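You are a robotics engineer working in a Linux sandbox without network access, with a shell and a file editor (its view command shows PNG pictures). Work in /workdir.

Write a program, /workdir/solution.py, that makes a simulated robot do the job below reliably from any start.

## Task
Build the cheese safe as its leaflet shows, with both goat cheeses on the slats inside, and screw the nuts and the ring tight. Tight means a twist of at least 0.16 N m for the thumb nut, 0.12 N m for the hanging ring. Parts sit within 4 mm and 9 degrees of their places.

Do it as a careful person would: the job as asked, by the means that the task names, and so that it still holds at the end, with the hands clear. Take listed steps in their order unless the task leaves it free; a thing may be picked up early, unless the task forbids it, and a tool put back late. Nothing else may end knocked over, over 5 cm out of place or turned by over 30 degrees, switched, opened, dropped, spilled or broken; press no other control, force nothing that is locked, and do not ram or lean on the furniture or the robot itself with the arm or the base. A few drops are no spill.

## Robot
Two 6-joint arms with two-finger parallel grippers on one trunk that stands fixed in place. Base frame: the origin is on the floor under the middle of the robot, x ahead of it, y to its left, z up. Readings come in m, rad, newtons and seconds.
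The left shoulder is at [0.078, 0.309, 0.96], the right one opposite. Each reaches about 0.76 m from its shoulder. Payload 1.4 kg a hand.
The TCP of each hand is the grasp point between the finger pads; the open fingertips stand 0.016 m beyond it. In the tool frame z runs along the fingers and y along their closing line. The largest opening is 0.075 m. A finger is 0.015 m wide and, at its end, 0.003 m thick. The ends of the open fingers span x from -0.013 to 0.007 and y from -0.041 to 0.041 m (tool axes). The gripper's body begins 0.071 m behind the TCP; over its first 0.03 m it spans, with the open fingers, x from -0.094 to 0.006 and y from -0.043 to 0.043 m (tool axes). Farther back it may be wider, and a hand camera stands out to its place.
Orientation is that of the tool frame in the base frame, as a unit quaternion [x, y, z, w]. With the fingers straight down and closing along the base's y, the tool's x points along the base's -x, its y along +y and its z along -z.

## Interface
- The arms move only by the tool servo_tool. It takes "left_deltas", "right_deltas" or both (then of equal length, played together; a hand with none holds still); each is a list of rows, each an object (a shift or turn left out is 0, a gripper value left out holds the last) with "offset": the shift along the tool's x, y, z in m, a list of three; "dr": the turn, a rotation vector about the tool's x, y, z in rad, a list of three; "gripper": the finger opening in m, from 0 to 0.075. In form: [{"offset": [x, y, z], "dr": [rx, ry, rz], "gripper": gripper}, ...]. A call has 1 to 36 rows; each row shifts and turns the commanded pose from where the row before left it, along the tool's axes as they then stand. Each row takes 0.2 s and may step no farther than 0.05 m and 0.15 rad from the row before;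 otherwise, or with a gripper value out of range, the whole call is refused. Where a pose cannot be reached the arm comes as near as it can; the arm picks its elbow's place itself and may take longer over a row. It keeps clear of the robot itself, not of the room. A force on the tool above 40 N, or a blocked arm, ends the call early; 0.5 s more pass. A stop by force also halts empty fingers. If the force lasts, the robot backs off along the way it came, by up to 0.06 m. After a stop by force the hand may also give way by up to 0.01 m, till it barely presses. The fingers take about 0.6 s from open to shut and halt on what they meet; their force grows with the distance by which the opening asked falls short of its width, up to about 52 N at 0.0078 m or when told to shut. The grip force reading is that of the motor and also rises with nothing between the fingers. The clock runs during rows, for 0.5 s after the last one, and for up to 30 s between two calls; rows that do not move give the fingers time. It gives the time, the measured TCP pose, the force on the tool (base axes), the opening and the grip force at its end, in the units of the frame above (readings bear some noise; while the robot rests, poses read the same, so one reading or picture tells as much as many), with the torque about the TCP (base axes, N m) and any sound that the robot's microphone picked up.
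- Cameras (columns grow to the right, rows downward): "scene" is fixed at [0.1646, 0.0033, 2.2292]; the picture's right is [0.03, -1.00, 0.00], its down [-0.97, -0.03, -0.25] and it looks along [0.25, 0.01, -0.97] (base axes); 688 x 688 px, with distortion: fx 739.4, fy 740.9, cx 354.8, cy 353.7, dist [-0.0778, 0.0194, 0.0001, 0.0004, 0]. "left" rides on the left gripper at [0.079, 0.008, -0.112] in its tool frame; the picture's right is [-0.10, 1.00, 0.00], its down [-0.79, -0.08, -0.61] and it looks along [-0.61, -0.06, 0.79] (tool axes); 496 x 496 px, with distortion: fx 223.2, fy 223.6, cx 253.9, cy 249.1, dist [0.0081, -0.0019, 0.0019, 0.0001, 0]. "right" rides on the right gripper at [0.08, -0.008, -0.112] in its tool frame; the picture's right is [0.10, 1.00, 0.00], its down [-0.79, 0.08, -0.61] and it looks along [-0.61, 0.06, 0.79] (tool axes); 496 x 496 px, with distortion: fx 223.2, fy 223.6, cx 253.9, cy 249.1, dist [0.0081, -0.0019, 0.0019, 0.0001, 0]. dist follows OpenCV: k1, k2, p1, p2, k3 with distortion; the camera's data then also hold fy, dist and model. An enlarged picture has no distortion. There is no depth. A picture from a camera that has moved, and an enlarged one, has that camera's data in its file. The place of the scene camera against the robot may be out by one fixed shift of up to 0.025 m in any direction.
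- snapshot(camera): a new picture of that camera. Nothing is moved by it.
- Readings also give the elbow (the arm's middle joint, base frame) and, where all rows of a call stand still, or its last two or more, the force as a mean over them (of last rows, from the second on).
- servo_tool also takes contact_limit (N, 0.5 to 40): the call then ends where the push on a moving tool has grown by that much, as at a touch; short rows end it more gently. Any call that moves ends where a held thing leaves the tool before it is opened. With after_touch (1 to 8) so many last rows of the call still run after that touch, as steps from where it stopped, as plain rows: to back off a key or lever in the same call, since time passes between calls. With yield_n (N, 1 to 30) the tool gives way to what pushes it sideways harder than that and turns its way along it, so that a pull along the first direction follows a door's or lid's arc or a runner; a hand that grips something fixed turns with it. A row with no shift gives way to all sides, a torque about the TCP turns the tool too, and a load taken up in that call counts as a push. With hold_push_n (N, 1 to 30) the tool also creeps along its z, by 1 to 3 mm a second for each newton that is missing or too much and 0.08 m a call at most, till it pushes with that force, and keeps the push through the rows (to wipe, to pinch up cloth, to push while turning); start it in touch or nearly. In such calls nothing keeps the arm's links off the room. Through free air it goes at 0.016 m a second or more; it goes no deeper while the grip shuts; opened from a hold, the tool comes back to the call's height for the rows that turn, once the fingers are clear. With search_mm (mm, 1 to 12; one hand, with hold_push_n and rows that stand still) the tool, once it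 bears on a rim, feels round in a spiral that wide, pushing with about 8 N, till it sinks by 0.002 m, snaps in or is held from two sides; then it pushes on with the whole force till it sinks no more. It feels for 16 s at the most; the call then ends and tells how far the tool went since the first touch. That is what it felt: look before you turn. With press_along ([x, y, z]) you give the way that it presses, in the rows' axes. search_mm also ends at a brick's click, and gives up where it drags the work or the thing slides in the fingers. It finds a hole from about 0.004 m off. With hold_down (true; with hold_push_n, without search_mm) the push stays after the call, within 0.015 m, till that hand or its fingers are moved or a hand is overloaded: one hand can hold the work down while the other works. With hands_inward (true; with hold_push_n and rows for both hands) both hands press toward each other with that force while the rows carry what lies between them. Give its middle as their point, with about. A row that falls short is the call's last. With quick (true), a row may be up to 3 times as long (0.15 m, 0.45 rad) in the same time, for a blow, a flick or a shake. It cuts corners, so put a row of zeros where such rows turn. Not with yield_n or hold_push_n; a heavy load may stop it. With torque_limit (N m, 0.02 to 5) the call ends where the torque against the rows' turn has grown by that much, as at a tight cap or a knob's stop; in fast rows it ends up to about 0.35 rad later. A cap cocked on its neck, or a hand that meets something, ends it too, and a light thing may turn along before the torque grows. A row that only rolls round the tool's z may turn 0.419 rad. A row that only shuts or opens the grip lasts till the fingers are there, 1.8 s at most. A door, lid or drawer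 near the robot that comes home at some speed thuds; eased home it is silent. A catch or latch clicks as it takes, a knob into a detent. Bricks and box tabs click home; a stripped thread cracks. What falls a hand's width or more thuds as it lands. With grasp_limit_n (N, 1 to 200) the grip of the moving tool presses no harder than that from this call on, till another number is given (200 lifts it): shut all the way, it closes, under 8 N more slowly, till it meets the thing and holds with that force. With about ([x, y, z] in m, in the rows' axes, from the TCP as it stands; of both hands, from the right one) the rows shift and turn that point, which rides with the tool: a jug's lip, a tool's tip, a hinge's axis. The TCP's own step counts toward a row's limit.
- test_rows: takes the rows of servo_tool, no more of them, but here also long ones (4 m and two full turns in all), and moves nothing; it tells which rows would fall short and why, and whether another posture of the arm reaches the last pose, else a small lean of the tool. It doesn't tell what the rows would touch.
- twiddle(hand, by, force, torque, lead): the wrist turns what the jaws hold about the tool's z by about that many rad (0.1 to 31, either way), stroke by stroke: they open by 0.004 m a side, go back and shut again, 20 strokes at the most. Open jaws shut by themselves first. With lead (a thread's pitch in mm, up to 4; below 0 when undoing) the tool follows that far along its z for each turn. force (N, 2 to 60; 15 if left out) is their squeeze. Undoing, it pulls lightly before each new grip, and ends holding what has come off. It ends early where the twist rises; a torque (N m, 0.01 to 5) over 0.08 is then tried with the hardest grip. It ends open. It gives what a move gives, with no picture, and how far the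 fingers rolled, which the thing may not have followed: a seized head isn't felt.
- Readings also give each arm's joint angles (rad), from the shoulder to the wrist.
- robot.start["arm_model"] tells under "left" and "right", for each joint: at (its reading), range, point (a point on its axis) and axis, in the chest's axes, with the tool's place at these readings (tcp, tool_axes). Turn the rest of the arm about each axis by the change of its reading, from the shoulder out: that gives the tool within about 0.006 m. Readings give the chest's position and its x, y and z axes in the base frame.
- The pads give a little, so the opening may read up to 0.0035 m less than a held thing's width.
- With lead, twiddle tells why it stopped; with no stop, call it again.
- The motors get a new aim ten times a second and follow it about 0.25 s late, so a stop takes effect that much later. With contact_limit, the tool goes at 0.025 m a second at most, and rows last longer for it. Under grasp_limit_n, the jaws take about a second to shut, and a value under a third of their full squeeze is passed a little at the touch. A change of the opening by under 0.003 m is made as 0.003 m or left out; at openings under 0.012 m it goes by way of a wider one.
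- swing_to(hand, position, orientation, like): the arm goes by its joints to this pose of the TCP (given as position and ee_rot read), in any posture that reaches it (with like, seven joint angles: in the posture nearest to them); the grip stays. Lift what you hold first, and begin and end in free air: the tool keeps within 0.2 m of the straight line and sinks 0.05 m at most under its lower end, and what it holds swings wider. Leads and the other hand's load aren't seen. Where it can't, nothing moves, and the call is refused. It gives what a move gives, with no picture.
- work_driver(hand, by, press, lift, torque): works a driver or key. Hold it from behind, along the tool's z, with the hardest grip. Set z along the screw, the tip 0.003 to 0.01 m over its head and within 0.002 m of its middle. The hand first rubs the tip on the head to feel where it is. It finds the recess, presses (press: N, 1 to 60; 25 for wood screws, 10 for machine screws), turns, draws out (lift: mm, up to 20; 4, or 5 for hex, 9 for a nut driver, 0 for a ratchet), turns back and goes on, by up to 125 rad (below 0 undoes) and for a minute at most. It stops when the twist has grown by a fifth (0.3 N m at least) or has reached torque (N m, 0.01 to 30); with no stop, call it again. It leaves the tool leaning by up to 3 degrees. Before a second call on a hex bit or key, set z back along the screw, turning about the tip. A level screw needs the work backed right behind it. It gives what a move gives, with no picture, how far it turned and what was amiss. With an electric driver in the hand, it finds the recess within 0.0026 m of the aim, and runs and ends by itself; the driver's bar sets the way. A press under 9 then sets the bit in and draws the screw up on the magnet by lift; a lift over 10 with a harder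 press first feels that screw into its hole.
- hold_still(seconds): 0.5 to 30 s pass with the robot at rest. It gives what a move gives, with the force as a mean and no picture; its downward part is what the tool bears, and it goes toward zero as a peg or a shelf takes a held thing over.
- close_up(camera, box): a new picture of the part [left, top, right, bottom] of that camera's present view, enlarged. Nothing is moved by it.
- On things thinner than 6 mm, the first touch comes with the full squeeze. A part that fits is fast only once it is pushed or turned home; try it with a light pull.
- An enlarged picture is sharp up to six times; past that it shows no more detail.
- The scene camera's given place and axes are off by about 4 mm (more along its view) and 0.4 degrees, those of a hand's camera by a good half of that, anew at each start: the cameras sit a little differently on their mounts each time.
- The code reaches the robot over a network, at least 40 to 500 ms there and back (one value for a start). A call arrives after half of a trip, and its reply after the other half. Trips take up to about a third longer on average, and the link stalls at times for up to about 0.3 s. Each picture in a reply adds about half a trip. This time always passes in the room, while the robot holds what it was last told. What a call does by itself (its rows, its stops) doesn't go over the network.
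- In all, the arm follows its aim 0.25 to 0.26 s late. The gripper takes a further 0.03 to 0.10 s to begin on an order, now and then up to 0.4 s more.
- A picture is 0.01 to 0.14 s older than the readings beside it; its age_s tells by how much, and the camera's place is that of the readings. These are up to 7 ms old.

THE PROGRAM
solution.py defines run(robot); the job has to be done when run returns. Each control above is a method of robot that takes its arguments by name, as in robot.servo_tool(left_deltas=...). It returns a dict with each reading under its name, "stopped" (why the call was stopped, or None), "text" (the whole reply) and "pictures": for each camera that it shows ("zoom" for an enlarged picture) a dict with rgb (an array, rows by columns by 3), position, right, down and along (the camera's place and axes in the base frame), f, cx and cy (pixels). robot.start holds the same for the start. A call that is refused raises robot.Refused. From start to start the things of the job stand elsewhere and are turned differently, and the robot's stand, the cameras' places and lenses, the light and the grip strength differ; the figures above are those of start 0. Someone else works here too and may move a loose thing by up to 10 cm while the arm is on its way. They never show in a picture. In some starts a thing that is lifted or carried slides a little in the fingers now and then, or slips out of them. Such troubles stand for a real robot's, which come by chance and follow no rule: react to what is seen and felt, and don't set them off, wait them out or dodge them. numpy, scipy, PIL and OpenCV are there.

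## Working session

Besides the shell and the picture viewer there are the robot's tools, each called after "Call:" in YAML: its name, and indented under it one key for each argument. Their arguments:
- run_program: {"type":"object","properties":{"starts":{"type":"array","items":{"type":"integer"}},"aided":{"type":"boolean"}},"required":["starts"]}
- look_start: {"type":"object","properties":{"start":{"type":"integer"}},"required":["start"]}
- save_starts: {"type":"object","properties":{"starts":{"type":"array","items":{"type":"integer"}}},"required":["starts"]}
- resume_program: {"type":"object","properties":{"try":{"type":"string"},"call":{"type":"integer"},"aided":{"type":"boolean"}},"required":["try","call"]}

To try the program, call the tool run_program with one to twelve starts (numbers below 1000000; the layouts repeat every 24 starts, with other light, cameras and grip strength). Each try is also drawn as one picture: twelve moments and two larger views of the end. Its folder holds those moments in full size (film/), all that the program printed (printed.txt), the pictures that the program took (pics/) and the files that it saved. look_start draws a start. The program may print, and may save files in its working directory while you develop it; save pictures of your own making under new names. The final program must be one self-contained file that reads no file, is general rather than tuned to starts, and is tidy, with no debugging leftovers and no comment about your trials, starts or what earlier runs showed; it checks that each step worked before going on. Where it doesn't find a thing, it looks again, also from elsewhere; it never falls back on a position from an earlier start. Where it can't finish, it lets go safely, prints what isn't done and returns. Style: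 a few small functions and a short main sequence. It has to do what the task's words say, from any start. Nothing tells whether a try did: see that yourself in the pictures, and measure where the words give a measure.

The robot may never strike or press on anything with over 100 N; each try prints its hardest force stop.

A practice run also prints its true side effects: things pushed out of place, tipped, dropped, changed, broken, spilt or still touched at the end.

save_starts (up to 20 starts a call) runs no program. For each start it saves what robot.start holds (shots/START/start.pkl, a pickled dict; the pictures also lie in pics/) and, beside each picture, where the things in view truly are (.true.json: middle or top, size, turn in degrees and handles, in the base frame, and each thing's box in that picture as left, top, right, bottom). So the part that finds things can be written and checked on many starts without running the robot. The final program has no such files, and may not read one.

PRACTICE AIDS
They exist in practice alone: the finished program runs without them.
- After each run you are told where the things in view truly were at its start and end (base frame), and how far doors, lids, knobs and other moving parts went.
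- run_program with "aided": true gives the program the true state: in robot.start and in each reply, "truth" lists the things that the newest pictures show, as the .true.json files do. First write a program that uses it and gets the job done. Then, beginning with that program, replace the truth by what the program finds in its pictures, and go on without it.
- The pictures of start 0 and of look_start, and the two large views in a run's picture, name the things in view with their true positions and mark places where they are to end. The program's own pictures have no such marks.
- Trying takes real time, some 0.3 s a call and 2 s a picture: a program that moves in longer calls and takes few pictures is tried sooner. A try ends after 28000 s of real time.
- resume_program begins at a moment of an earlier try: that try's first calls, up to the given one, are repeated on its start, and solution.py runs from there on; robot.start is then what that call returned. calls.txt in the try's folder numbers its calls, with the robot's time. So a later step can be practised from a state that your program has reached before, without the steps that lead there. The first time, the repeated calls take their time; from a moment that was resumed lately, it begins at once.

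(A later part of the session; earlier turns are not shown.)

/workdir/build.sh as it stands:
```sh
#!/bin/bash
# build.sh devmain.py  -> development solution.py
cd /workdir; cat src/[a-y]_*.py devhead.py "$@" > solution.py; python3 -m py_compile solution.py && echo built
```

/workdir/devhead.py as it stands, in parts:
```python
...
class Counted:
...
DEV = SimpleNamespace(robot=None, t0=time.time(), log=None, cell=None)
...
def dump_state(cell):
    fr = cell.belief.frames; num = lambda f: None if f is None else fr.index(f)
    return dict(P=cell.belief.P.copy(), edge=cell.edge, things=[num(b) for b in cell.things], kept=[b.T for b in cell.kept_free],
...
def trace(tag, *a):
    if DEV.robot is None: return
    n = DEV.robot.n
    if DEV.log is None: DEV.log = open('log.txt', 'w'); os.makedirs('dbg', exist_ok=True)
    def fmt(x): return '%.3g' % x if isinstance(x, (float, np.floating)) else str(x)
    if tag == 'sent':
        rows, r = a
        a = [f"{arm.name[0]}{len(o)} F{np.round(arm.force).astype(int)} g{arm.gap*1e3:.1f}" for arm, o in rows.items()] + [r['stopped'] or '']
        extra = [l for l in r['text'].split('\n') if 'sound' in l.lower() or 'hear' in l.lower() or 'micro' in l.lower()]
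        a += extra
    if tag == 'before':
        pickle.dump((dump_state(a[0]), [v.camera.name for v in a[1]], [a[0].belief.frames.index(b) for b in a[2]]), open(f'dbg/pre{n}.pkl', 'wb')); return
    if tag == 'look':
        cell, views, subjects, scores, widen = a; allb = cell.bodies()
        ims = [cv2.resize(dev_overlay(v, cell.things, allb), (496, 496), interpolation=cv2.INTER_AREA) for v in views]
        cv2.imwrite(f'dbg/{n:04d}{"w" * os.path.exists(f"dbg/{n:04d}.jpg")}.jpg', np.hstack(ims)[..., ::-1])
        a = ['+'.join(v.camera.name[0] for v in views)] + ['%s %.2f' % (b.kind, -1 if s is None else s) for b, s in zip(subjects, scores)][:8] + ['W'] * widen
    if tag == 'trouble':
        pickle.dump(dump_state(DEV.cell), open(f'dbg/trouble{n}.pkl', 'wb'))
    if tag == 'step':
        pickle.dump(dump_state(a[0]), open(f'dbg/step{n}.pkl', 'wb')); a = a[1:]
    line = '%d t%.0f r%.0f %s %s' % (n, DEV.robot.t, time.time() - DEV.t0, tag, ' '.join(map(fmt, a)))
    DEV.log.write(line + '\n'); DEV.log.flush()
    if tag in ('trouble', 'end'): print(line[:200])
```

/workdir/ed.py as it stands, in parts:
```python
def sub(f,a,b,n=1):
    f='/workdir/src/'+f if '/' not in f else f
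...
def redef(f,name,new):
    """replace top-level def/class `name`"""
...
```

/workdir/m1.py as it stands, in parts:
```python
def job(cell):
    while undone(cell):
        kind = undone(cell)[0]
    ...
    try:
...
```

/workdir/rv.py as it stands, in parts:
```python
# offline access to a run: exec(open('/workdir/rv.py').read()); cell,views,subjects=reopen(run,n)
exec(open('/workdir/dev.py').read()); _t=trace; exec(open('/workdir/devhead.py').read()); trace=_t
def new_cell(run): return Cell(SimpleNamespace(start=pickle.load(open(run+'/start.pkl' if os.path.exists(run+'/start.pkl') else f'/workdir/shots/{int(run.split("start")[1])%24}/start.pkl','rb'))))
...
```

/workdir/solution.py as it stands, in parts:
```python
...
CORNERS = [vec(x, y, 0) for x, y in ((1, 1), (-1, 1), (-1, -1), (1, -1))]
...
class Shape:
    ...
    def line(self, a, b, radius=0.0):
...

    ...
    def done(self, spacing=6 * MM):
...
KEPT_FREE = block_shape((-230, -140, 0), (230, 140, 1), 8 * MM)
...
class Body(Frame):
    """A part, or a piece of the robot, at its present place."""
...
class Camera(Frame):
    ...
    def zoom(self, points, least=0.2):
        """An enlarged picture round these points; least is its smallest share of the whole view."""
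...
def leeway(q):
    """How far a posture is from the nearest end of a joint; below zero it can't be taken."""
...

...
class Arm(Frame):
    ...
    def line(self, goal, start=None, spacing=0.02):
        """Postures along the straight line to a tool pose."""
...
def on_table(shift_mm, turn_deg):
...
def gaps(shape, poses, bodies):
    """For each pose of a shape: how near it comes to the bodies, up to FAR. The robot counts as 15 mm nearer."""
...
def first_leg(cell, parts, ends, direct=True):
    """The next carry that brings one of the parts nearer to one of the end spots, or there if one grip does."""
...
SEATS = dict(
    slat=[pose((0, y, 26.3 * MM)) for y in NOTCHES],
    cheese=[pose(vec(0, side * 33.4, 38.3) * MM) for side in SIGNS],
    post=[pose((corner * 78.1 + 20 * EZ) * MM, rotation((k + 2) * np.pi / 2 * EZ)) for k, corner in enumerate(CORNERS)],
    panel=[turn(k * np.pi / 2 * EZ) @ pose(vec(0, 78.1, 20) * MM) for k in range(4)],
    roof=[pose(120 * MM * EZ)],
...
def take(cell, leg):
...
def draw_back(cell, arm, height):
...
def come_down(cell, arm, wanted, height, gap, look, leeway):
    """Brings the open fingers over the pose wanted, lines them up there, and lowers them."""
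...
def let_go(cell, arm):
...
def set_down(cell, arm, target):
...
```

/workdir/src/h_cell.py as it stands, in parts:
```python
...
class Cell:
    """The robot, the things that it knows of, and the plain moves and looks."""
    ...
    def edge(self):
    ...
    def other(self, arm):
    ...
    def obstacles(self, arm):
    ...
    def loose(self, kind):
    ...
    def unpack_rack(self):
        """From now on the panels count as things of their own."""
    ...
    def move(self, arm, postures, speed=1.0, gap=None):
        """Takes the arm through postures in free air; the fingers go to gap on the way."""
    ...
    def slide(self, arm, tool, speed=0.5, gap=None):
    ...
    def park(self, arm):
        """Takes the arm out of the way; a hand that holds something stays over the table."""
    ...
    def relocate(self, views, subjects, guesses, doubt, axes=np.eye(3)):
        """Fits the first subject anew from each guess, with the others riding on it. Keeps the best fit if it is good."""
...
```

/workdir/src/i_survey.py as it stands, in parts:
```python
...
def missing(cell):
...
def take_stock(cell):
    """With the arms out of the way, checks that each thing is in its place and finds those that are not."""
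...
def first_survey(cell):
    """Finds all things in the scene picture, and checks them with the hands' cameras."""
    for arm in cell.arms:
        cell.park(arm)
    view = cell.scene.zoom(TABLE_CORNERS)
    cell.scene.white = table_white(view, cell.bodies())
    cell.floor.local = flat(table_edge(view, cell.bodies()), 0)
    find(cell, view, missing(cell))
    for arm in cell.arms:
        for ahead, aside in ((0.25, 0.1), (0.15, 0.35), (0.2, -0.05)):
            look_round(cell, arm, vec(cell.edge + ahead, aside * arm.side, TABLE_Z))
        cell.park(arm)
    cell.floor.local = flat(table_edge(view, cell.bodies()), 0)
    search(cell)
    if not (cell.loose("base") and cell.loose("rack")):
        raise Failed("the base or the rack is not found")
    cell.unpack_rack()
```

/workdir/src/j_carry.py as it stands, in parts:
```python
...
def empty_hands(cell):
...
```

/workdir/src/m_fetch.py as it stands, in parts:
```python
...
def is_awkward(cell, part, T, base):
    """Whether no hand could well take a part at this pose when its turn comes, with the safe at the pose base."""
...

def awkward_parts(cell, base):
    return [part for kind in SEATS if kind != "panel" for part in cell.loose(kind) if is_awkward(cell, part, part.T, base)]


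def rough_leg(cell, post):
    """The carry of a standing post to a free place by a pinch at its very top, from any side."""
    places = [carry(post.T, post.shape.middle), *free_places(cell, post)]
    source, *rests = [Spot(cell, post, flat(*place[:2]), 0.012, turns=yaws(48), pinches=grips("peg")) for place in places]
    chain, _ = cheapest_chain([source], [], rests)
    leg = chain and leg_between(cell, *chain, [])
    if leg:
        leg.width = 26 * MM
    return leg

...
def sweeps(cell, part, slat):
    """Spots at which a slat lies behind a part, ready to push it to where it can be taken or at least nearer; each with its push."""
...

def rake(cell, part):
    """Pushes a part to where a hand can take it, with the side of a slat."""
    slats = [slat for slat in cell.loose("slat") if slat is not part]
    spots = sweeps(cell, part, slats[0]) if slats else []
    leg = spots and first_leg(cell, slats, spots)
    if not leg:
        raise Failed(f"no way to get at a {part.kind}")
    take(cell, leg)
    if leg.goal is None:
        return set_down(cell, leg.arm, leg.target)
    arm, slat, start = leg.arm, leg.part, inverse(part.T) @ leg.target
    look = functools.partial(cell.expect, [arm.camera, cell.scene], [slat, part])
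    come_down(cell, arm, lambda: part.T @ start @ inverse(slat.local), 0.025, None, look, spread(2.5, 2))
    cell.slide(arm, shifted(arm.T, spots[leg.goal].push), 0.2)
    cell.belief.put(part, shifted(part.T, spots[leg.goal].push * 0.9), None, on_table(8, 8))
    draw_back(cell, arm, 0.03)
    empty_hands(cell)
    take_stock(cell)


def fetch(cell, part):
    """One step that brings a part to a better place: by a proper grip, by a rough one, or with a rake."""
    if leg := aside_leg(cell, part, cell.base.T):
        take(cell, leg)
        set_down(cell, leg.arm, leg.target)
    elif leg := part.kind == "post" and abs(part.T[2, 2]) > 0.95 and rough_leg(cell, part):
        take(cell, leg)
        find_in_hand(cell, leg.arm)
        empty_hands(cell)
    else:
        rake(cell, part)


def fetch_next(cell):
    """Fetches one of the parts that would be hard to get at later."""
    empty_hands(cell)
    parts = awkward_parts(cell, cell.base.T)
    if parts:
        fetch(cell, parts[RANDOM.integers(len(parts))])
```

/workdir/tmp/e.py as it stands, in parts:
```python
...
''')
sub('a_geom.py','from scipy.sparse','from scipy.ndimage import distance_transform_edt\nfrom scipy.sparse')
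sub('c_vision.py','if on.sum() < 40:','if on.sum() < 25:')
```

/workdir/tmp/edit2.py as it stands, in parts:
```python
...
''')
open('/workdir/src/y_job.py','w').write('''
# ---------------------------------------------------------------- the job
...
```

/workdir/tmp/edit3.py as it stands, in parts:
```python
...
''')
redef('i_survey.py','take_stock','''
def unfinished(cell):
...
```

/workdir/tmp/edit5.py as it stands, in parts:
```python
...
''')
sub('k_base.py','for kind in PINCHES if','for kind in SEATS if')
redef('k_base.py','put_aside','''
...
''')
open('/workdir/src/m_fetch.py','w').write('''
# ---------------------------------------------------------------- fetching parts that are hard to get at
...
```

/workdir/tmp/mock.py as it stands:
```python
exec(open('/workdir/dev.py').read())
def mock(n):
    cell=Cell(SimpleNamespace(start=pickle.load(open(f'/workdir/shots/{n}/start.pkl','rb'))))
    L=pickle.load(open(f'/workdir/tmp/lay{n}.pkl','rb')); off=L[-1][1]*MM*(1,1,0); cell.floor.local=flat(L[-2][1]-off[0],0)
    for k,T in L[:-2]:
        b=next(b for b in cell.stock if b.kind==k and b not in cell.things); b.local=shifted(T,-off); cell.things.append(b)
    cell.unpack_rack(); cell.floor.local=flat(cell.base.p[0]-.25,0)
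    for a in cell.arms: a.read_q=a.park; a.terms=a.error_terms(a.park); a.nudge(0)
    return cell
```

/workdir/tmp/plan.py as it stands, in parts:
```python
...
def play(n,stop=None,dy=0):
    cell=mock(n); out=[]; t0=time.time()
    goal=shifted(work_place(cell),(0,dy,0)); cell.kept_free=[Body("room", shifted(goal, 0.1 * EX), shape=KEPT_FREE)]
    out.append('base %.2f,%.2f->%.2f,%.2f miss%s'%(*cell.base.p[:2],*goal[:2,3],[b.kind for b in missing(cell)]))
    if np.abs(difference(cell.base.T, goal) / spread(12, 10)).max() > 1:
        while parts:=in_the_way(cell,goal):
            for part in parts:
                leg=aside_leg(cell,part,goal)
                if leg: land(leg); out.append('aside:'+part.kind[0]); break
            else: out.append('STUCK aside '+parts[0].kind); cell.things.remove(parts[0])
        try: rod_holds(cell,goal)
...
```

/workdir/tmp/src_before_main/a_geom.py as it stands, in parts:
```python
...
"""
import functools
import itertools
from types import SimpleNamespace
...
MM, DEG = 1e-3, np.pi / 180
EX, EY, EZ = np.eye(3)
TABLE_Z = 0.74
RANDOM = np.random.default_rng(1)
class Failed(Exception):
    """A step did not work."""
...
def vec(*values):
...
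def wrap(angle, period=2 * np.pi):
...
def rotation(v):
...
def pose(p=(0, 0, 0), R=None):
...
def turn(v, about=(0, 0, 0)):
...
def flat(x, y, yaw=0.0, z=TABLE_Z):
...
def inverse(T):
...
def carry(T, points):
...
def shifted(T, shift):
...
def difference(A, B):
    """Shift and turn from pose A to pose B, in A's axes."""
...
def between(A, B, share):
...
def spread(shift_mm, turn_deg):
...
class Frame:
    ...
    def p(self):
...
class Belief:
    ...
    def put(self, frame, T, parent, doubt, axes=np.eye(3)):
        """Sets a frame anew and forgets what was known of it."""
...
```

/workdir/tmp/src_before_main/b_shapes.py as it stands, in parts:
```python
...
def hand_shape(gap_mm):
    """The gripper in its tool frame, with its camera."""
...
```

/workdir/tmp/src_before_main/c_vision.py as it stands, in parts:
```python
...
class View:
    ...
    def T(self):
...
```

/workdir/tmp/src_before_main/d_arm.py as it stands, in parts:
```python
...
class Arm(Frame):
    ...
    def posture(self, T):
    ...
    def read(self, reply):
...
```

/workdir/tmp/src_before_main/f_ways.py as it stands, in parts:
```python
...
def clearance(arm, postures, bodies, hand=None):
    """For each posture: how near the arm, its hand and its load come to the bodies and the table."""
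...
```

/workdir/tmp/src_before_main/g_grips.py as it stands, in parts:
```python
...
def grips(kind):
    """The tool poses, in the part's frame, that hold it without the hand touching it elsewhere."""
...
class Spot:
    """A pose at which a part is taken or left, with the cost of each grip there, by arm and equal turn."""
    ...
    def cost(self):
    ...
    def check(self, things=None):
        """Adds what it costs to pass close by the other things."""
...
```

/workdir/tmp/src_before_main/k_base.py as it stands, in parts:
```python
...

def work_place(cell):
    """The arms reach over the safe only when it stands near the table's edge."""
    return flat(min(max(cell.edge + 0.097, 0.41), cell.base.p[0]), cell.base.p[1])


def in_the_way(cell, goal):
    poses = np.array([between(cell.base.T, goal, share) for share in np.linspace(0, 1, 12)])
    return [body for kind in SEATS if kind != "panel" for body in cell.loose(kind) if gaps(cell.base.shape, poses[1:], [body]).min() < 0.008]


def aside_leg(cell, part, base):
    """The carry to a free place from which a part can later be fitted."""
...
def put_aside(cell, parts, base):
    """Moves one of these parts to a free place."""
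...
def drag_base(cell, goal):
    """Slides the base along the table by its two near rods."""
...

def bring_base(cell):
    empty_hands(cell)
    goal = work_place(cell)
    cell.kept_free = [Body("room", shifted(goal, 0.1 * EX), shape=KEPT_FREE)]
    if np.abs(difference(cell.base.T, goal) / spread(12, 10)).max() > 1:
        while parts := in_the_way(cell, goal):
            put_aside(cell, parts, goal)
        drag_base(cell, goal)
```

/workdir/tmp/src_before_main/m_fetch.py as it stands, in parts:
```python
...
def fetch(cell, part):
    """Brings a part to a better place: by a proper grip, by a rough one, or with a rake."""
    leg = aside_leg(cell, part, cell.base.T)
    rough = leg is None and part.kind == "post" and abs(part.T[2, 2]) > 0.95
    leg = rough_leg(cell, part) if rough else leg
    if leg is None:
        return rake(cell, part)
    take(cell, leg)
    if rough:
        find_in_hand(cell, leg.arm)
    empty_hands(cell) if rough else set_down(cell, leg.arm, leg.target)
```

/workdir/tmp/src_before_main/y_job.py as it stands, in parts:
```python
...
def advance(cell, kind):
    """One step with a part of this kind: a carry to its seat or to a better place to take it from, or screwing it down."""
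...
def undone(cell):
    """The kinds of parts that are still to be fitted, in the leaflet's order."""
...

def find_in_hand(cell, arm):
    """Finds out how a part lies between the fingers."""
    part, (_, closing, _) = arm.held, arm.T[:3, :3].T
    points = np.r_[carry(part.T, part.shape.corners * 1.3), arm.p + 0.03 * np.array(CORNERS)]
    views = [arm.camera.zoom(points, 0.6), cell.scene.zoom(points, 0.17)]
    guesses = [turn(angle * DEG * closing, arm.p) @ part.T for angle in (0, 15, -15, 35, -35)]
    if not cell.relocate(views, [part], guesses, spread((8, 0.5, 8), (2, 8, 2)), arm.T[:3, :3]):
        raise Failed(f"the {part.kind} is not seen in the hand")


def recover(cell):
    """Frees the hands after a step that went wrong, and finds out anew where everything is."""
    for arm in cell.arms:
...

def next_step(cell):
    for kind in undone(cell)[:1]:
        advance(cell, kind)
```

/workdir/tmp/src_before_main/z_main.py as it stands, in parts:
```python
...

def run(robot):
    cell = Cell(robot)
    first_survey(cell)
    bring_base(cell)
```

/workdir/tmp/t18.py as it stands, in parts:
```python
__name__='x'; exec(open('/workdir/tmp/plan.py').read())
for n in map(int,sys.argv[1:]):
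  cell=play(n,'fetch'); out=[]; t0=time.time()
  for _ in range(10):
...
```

```bash
cd /workdir; export OMP_NUM_THREADS=1 OPENBLAS_NUM_THREADS=1; cat tmp/o1.txt | cut -c1-150; cat > tmp/t16.py <<'E'
__name__='x'; exec(open('/workdir/tmp/plan.py').read())
cell=play(23,'fetch'); nut=min(cell.loose('nut'),key=lambda b:b.p[0]); print(Spot(cell,nut,nut.T).check().cost.min())
cell=play(9,'fetch')
part=max(cell.loose('nut'),key=lambda b:b.p[0]); slat=cell.loose('slat')[0]
middle, corners = carry(part.T, part.shape.middle), carry(part.T, part.shape.corners)
print([(b.kind,b.p[:2].round(2).tolist()) for b in cell.things if b.p[0]>.45])
for heading,offset in ((110,.042),(120,.042),(130,.042),(260,-.042),(270,-.042),(280,-.042)):
    heading*=DEG; way = rotation(heading * EZ) @ EX
    start = flat(*(middle - (((middle - corners) @ way).max() + 13 * MM) * way)[:2], heading + np.pi / 2, TABLE_Z + 3 * MM) @ pose(offset * EX)
    print(round(heading/DEG),[(Spot(cell,slat,shifted(start,l*way),.025).rough.min((1,2)).round(1).tolist(),Spot(cell,slat,shifted(start,l*way),.025).check().cost.min(1).round(1).tolist()) for l in (0,.047,.077,.107)])
E
python3 tmp/t16.py
```

```text
inf
[('roof', [0.65, 0.18]), ('rack', [0.62, -0.37]), ('leaflet', [0.91, -0.05]), ('post', [0.5, -0.52]), ('post', [0.5, -0.37]), ('post', [0.46, -0.44]), ('post', [0.49, 0.03]), ('cheese', [0.53, -0.25]), ('cheese', [0.49, 0.12]), ('slat', [0.51, 0.33]), ('slat', [0.45, 0.24]), ('nut', [0.77, -0.11]), ('panel', [0.62, -0.45]), ('panel', [0.62, -0.4]), ('panel', [0.62, -0.35]), ('panel', [0.62, -0.3])]
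110 [([inf, 1.6], [inf, 3.1]), ([inf, 1.4], [inf, 2.5]), ([inf, 1.3], [inf, 2.5]), ([inf, 1.3], [inf, 2.2])]
120 [([inf, 1.6], [inf, 1.8]), ([inf, 1.4], [inf, 2.3]), ([inf, 1.3], [inf, 2.6]), ([inf, 1.3], [inf, 2.4])]
130 [([inf, 2.7], [inf, inf]), ([inf, 1.6], [inf, inf]), ([inf, 1.3], [inf, 1.8]), ([inf, 1.2], [inf, 2.0])]
260 [([inf, 2.7], [inf, 3.4]), ([inf, 1.6], [inf, 2.9]), ([inf, 1.3], [inf, 1.9]), ([inf, 1.2], [inf, 2.0])]
270 [([inf, 1.6], [inf, 2.9]), ([inf, 1.4], [inf, 2.3]), ([inf, 1.3], [inf, 2.6]), ([inf, 1.3], [inf, 2.4])]
280 [([inf, 1.6], [inf, 3.1]), ([inf, 1.4], [inf, 2.5]), ([inf, 1.3], [inf, 2.4]), ([inf, 1.3], [inf, 1.3])]
```

```bash
cd /workdir; export OMP_NUM_THREADS=1 OPENBLAS_NUM_THREADS=1; cat tmp/o1.txt | cut -c1-150; cat > tmp/t16.py <<'E'
__name__='x'; exec(open('/workdir/tmp/plan.py').read())
cell=play(9,'fetch')
part=max(cell.loose('nut'),key=lambda b:b.p[0]); slat=cell.loose('slat')[0]
middle, corners = carry(part.T, part.shape.middle), carry(part.T, part.shape.corners); arm=cell.arms[1]; G=grips('slat')
for heading,offset in ((120,.042),(130,.042),(260,-.042)):
    heading*=DEG; way = rotation(heading * EZ) @ EX
    start = flat(*(middle - (((middle - corners) @ way).max() + 13 * MM) * way)[:2], heading + np.pi / 2, TABLE_Z + 3 * MM) @ pose(offset * EX)
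    s=Spot(cell,slat,start,.025)
    for t,g in zip(*np.nonzero(np.isfinite(s.rough[1]))):
        if t: continue
        o=[]
        for l in (0,.047,.077,.107):
            q=arm.posture(shifted(s.tools[t,g],l*way))[None]
            c=[(clearance(arm,q,[b],hand_shape(24))[0],b.kind) for b in cell.things if b is not slat]
            o.append('%.0f %s'%(min(c)[0]*1e3,min(c)[1]))
        print(round(heading/DEG),(G.tools[g]@vec(0,0,.011,1))[[0,2]]*1e3,round(np.arccos(-G.tools[g][2,2])/DEG),round(s.rough[1,t,g],1),o)
E
python3 tmp/t16.py
```

```text
16 54s 25 off [  2. -13.  -0.] worst 2 missing [] ba74/143 po47/93 po46/96 sl61/144 po47/93 po45/92 po45/143 nu63/136 nu40/0
260 [-46.   9.] 52 3.3 ['2 base', '-5 base', '-10 base', '-13 base']
260 [-46.  11.] 52 2.9 ['2 base', '-5 base', '-9 base', '-13 base']
260 [-46.   12.5] 52 2.7 ['2 base', '-5 base', '-9 base', '-13 base']
```

```bash
cd /workdir; export OMP_NUM_THREADS=1 OPENBLAS_NUM_THREADS=1; sed -i 's/if t: continue/if t!=(offset>0): continue/' tmp/t16.py; python3 tmp/t16.py; cat tmp/o1.txt | cut -c1-150
```

```text
120 [-46.   9.] 52 3.2 ['-5 rack', '-14 base', '-4 base', '-12 base']
120 [-46.   9.] 45 2.9 ['-2 cheese', '-7 base', '-14 base', '-14 base']
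120 [-46.  11.] 52 2.8 ['-5 rack', '-13 base', '-3 base', '-12 base']
120 [-46.  11.] 45 2.6 ['-2 cheese', '-5 cheese', '-12 base', '-13 base']
120 [-46.   12.5] 52 2.6 ['-5 rack', '-12 base', '-2 base', '-12 base']
120 [-46.   12.5] 45 2.5 ['-2 cheese', '-4 base', '-11 base', '-12 base']
120 [-22.   9.] 52 2.3 ['2 base', '-25 base', '-28 base', '-21 base']
120 [-22.  11.] 52 1.8 ['4 base', '-24 base', '-27 base', '-20 base']
120 [-22.   12.5] 52 1.6 ['4 rack', '-23 base', '-26 base', '-19 base']
130 [-46.   9.] 52 3.3 ['-13 panel', '-6 cheese', '-13 cheese', '-7 cheese']
130 [-46.  11.] 52 2.9 ['-12 panel', '-6 cheese', '-13 cheese', '-7 cheese']
130 [-46.   12.5] 52 2.7 ['-11 panel', '-6 cheese', '-13 cheese', '-7 cheese']
260 [-46.   9.] 52 3.3 ['2 base', '-5 base', '-10 base', '-13 base']
260 [-46.  11.] 52 2.9 ['2 base', '-5 base', '-9 base', '-13 base']
260 [-46.   12.5] 52 2.7 ['2 base', '-5 base', '-9 base', '-13 base']
16 54s 25 off [  2. -13.  -0.] worst 2 missing [] ba74/143 po47/93 po46/96 sl61/144 po47/93 po45/92 po45/143 nu63/136 nu40/0
7 21s 20 off [-16.  -7.  -0.] worst 1 missing [] ra58/143 sl62/144 nu72/130 nu68/131 nu54/113
```

```bash
cd /workdir; export OMP_NUM_THREADS=1 OPENBLAS_NUM_THREADS=1; sed -i "s/for n in map(int,sys.argv\[1:\]):/for n in sys.argv[1:]:/; s/cell=play(n,'fetch')/cell=play(int(n.split(':')[0]),'fetch',float((n+':0').split(':')[1]))/" tmp/t18.py; python3 tmp/t18.py 9:0.04 9:0.07 9:0.1 9:-0.06 9:-0.1; cat tmp/o1.txt | cut -c1-150; python3 - <<'E'
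import pickle,numpy as np
for n in range(24):
    L=pickle.load(open(f'/workdir/tmp/lay{n}.pkl','rb')); off=L[-1][1]*1e-3
    print(n,[(T[:2,3]-off[:2]).round(2).tolist() for k,T in L[:-2] if k in('base','rack','roof')],end=' | ')
E
```

```text
9:0.04 2s nut 0.77,-0.11:NONE(9)
9:0.07 6s nut 0.77,-0.11:rake24.2 [-38.  67.   0.] nut 0.74,-0.05:rake16.1 [-82.  69.   0.]
9:0.1 6s nut 0.77,-0.11:rake23.9 [-53.  93.   0.] nut 0.72,-0.03:rake11.5 [-82.  69.   0.]
9:-0.06 6s nut 0.77,-0.11:rake26.4 [-53.  93.   0.] nut 0.72,-0.03:rake14.8 [-49.  59.   0.]
9:-0.1 5s nut 0.77,-0.11:rake26.8 [-38.  67.   0.] nut 0.74,-0.05:rake25.0 [-49.  59.   0.]
16 54s 25 off [  2. -13.  -0.] worst 2 missing [] ba74/143 po47/93 po46/96 sl61/144 po47/93 po45/92 po45/143 nu63/136 nu40/0
7 21s 20 off [-16.  -7.  -0.] worst 1 missing [] ra58/143 sl62/144 nu72/130 nu68/131 nu54/113
15 25s 20 off [-9. 10.  0.] worst 4 missing [] sl54/140 po52/126 ch58/140 nu47/112 nu31/120
0 [[0.69, 0.3], [0.62, -0.05], [0.67, -0.32]] | 1 [[0.52, 0.11], [0.42, -0.2], [0.47, -0.47]] | 2 [[0.66, 0.32], [0.62, -0.0], [0.67, -0.27]] | 3 [[0.63, 0.18], [0.57, -0.1], [0.62, -0.37]] | 4 [[0.64, 0.18], [0.57, -0.05], [0.62, -0.32]] | 5 [[0.69, 0.15], [0.62, -0.1], [0.67, -0.37]] | 6 [[0.68, 0.22], [0.62, -0.1], [0.67, -0.37]] | 7 [[0.74, 0.18], [0.57, -0.15], [0.62, -0.42]] | 8 [[0.59, 0.2], [0.57, -0.05], [0.62, -0.32]] | 9 [[0.65, 0.18], [0.57, -0.1], [0.62, -0.37]] | 10 [[0.61, 0.13], [0.57, -0.1], [0.62, -0.37]] | 11 [[0.66, 0.25], [0.57, -0.0], [0.62, -0.27]] | 12 [[0.63, 0.37], [0.57, 0.05], [0.62, -0.22]] | 13 [[0.6, 0.18], [0.57, -0.05], [0.62, -0.32]] | 14 [[0.61, 0.17], [0.57, -0.1], [0.62, -0.37]] | 15 [[0.67, 0.1], [0.57, -0.15], [0.62, -0.42]] | 16 [[0.62, 0.21], [0.57, -0.05], [0.62, -0.32]] | 17 [[0.63, 0.25],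 [0.57, -0.05], [0.62, -0.32]] | 18 [[0.62, 0.14], [0.57, -0.15], [0.62, -0.42]] | 19 [[0.69, 0.24], [0.62, -0.0], [0.67, -0.27]] | 20 [[0.62, 0.09], [0.57, -0.15], [0.62, -0.42]] | 21 [[0.63, 0.19], [0.57, -0.05], [0.62, -0.32]] | 22 [[0.6, 0.13], [0.57, -0.15], [0.62, -0.42]] | 23 [[0.49, 0.06], [0.42, -0.2], [0.47, -0.47]] | 
```

```bash
cd /workdir; export OMP_NUM_THREADS=1 OPENBLAS_NUM_THREADS=1; python3 - <<'E'
exec(open('ed.py').read())
redef('k_base.py','work_place','''
def work_place(cell, y):
    """The arms reach over the safe only when it stands near the table's edge."""
    return flat(min(max(cell.edge + 0.097, 0.41), cell.base.p[0]), np.clip(y, -0.22, 0.12))
''')
redef('k_base.py','in_the_way','''
def on_the_table(cell):
    return [part for kind in SEATS if kind != "panel" for part in cell.loose(kind)]


def in_the_way(cell, goal):
    poses = np.array([between(cell.base.T, goal, share) for share in np.linspace(0, 1, 12)])
    return [part for part in on_the_table(cell) if gaps(cell.base.shape, poses[1:], [part]).min() < 0.008]
''')
redef('k_base.py','bring_base','''
def bring_base(cell, y):
    """Clears the way and slides the base to the work place. Tells whether it stands there."""
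    empty_hands(cell)
    goal = work_place(cell, y)
    cell.kept_free = [Body("room", shifted(goal, 0.1 * EX), shape=KEPT_FREE)]
    if np.abs(difference(cell.base.T, goal) / spread(12, 10)).max() < 1:
        return True
    if parts := in_the_way(cell, goal):
        put_aside(cell, parts, goal)
    else:
        drag_base(cell, goal)
    return False
''')
redef('m_fetch.py','awkward_parts','''
def awkward_parts(cell, base):
    return [part for part in on_the_table(cell) if is_awkward(cell, part, part.T, base)]


def blockers(cell, part):
    """The loose parts that keep the hands from this one, the worst first."""
    def cost_without(gone):
        return Spot(cell, part, part.T).check([body for body in cell.things if body not in gone]).cost.min()

    near = [other for other in on_the_table(cell) if other is not part and np.linalg.norm(other.p - part.p) < 0.2]
    return sorted(near, key=lambda other: (cost_without([other]), np.linalg.norm(other.p - part.p))) if cost_without(near) < 5 < cost_without([]) else []
''')
redef('m_fetch.py','rake','''
def rake(cell, part):
    """Pushes a part towards where a hand can take it, with the side of a slat."""
    slats = [slat for slat in cell.loose("slat") if slat is not part]
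    spots = sweeps(cell, part, slats[0]) if slats else []
    leg = spots and first_leg(cell, slats, spots)
    if not leg:
        raise Failed(f"no way to get at a {part.kind}")
    arm, slat, start = leg.arm, leg.part, shifted(leg.target, -part.p)
    take(cell, leg)
    if leg.goal is None:
        return set_down(cell, arm, leg.target)
    look = functools.partial(cell.expect, [arm.camera, cell.scene], [slat, part])
    come_down(cell, arm, lambda: shifted(start, part.p) @ inverse(slat.local), 0.025, None, look, spread(2, 1))
    cell.slide(arm, shifted(arm.T, spots[leg.goal].push), 0.2)
    cell.belief.put(part, shifted(part.T, spots[leg.goal].push * 0.9), None, on_table(8, 8))
    draw_back(cell, arm, 0.03)
    empty_hands(cell)
    take_stock(cell)
''')
redef('m_fetch.py','fetch','''
def fetch(cell, parts):
    """One step that brings one of these parts to a better place: by a proper grip, a rough one, by making room, or with a rake."""
    part = parts[RANDOM.integers(len(parts))]
    if leg := aside_leg(cell, part, cell.base.T):
        take(cell, leg)
        set_down(cell, leg.arm, leg.target)
    elif others := blockers(cell, part):
        put_aside(cell, others, cell.base.T)
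    elif leg := part.kind == "post" and abs(part.T[2, 2]) > 0.95 and rough_leg(cell, part):
        take(cell, leg)
        find_in_hand(cell, leg.arm)
        empty_hands(cell)
    else:
        rake(cell, part)
''')
redef('m_fetch.py','fetch_next','''
def fetch_awkward(cell):
    """Works on a part that would be hard to get at later. Tells whether there is none."""
    empty_hands(cell)
    if parts := awkward_parts(cell, cell.base.T):
        fetch(cell, parts)
    return not parts
''')
sub('i_survey.py','''        raise Failed("the base or the rack is not found")
    cell.unpack_rack()
''','''        raise Failed("the base or the rack is not found")
    cell.unpack_rack()
    return True
''')
sub('y_job.py','''    if leg is None:
        raise Failed(f"no way to carry a {parts[0].kind}")
''','''    if leg is None and holder:
        raise Failed(f"no place for the {holder.held.kind}")
    if leg is None:
        return fetch(cell, parts)
''')
redef('y_job.py','find_in_hand','''
def find_in_hand(cell, arm):
    """Finds out how a part lies between the fingers. A post that was taken by its corners turns its faces to them."""
    part, closing = arm.held, arm.T[:3, 1]
    points = np.r_[carry(part.T, part.shape.corners * 1.3), arm.p + 0.03 * np.array(CORNERS)]
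    views = [arm.camera.zoom(points, 0.6), cell.scene.zoom(points, 0.17)]
    askew = wrap(np.arctan2(*(closing @ part.T[:3, 1::-1])), np.pi / 2)
    twists = (0, askew, askew - np.sign(askew) * np.pi / 2) if part.kind == "post" and abs(askew) > 8 * DEG else (0,)
    guesses = [turn(angle * DEG * closing, arm.p) @ part.T @ turn(twist * EZ) for twist in twists for angle in (0, 15, -15, 35, -35)]
    if not cell.relocate(views, [part], guesses, spread((8, 2, 8), (3, 8, 3)), arm.T[:3, :3]):
        raise Failed(f"the {part.kind} is not seen in the hand")
''')
redef('y_job.py','persist','''
def persist(cell, step, *details, tries=8):
    """Repeats a step till it tells that its work is done. Where it goes wrong, puts things in order first."""
    failures = 0
    for _ in range(150):
        try:
            if failures:
                recover(cell)
            if step(cell, *details):
                return
            failures = 0
            for arm in cell.arms:
                arm.errand = None
        except (Failed, cell.robot.Refused, ValueError, LookupError, cv2.error) as trouble:
            trace("trouble", repr(trouble))
            failures += 1
            if failures == tries:
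                raise Failed(trouble) from trouble
        else:
            trace("step", cell, step.__name__, undone(cell)[:1])
    raise Failed("the work makes no headway")
''')
redef('y_job.py','next_step','''
def lay_out(cell):
    """Brings the base within reach, and all parts. Where the base is in the way of that, it goes to one side."""
    for y in cell.base.p[1] + vec(0, 0.09, -0.07):
        with contextlib.suppress(Failed):
            persist(cell, bring_base, y)
            return persist(cell, fetch_awkward, tries=3)


def build(cell):
    """Does the next step of the leaflet. Tells whether all are done."""
    for kind in undone(cell)[:1]:
        advance(cell, kind)
    return not undone(cell)


def stand_clear(cell):
    """Sets down what the hands still hold, at a free place or else on what lies under it, and takes them away."""
    empty_hands(cell)
    for arm in cell.arms:
        if arm.held:
            way = arm.line(shifted(arm.T, -0.4 * EZ), spacing=2 * MM)
            free = (clearance(arm, way, cell.obstacles(arm)) > 0) & (leeway(way) > 0)
            cell.move(arm, way[:np.cumprod(free).sum() + 1], 0.3)
            let_go(cell, arm)
        cell.park(arm)
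    return True
''')
open('src/z_main.py','w').write('''

def run(robot):
    cell = Cell(robot)
    try:
        persist(cell, first_survey, tries=3)
        lay_out(cell)
        persist(cell, build)
        print("The cheese safe is built.")
    except Failed as trouble:
        print(f"Giving up: {trouble}. Not done: {', '.join(undone(cell))}.")
    with contextlib.suppress(Failed):
        persist(cell, stand_clear, tries=3)
''')
sub('a_geom.py','import functools\n','import contextlib\nimport functools\n')
sub('devhead.py' if 0 else '/workdir/devhead.py',"""        pickle.dump(dump_state(DEV.cell), open(f'dbg/trouble{n}.pkl', 'wb'))
""","""        pickle.dump(dump_state(DEV.cell), open(f'dbg/trouble{n}.pkl', 'wb'))
        if not a[0].startswith('Failed'): DEV.log.write(traceback.format_exc())
""")
open('m1.py','w').write('''
def job(cell, *stages):
    try:
        for stage in stages: stage(cell)
        trace('end', 'DONE')
    except Failed as trouble:
        trace('end', 'FAILED', trouble, undone(cell))
    except Exception as e:
        trace('trouble', repr(e)); trace('end', 'CRASH')
    with contextlib.suppress(Failed):
        persist(cell, stand_clear, tries=3)
def s_survey(cell):
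    persist(cell, first_survey, tries=3); trace('step', cell, 'surveyed', [b.kind for b in missing(cell)])
def s_lay(cell):
    lay_out(cell); trace('step', cell, 'laid out', cell.base.p * 1e3)
def s_build(cell): persist(cell, build)
def run(robot):
    pickle.dump(robot.start, open('start.pkl', 'wb'))
    DEV.robot = robot = Counted(robot); cell = DEV.cell = Cell(robot)
    job(cell, s_survey, s_lay, s_build)
''')
sub('/workdir/tmp/plan.py','goal=shifted(work_place(cell),(0,dy,0))','goal=work_place(cell,cell.base.p[1]+dy)')
E
sed -n '/^def persist/,/^def lay_out/p' src/y_job.py; grep -n "def unpack_rack" -A12 src/h_cell.py; ./build.sh m1.py; python3 -m pyflakes solution.py 2>&1 | head
```

```text
def persist(cell, step, *details, tries=8):
    """Repeats a step till it tells that its work is done. Where it goes wrong, puts things in order first."""
    failures = 0
    for _ in range(150):
        try:
            if failures:
                recover(cell)
            if step(cell, *details):
                return
            failures = 0
            for arm in cell.arms:
                arm.errand = None
        except (Failed, cell.robot.Refused, ValueError, LookupError, cv2.error) as trouble:
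            trace("trouble", repr(trouble))
            failures += 1
            if failures == tries:
                raise Failed(trouble) from trouble
        else:
            trace("step", cell, step.__name__, undone(cell)[:1])
    raise Failed("the work makes no headway")


def lay_out(cell):
37:    def unpack_rack(self):
38-        """From now on the panels count as things of their own."""
39-        rack, = self.loose("rack")
40-        rack.shape = EMPTY_RACK
41-        for y, z in RACK_SLOTS:
42-            panel = self.belief.add(Body("panel", pose(vec(0, y, z) * MM), rack), spread((1.5, 0.7, 0.2), (0.7, 0.2, 0.3)))
43-            self.belief.attach(panel, None)
44-            self.things.append(panel)
45-            self.stock.append(panel)
46-
47-    def send(self, rows, **options):
48-        """Plays rows, given by arm, and tells why they were stopped."""
49-        count = max(map(len, rows.values()))
built
python3.13: No module named pyflakes
```

```bash
cd /workdir; python3 - <<'E'
exec(open('ed.py').read())
sub('y_job.py','''                recover(cell)
            if step(cell, *details):
                return
            failures = 0
            for arm in cell.arms:
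                arm.errand = None
''','''                recover(cell)
            for arm in cell.arms:
                arm.errand = None
            if step(cell, *details):
                return
            failures = 0
''')
s=open('m1.py').read(); open('m2.py','w').write(s.replace('s_survey, s_lay, s_build)','s_survey, s_lay)'))
E
./build.sh m2.py
```

```text
built
```

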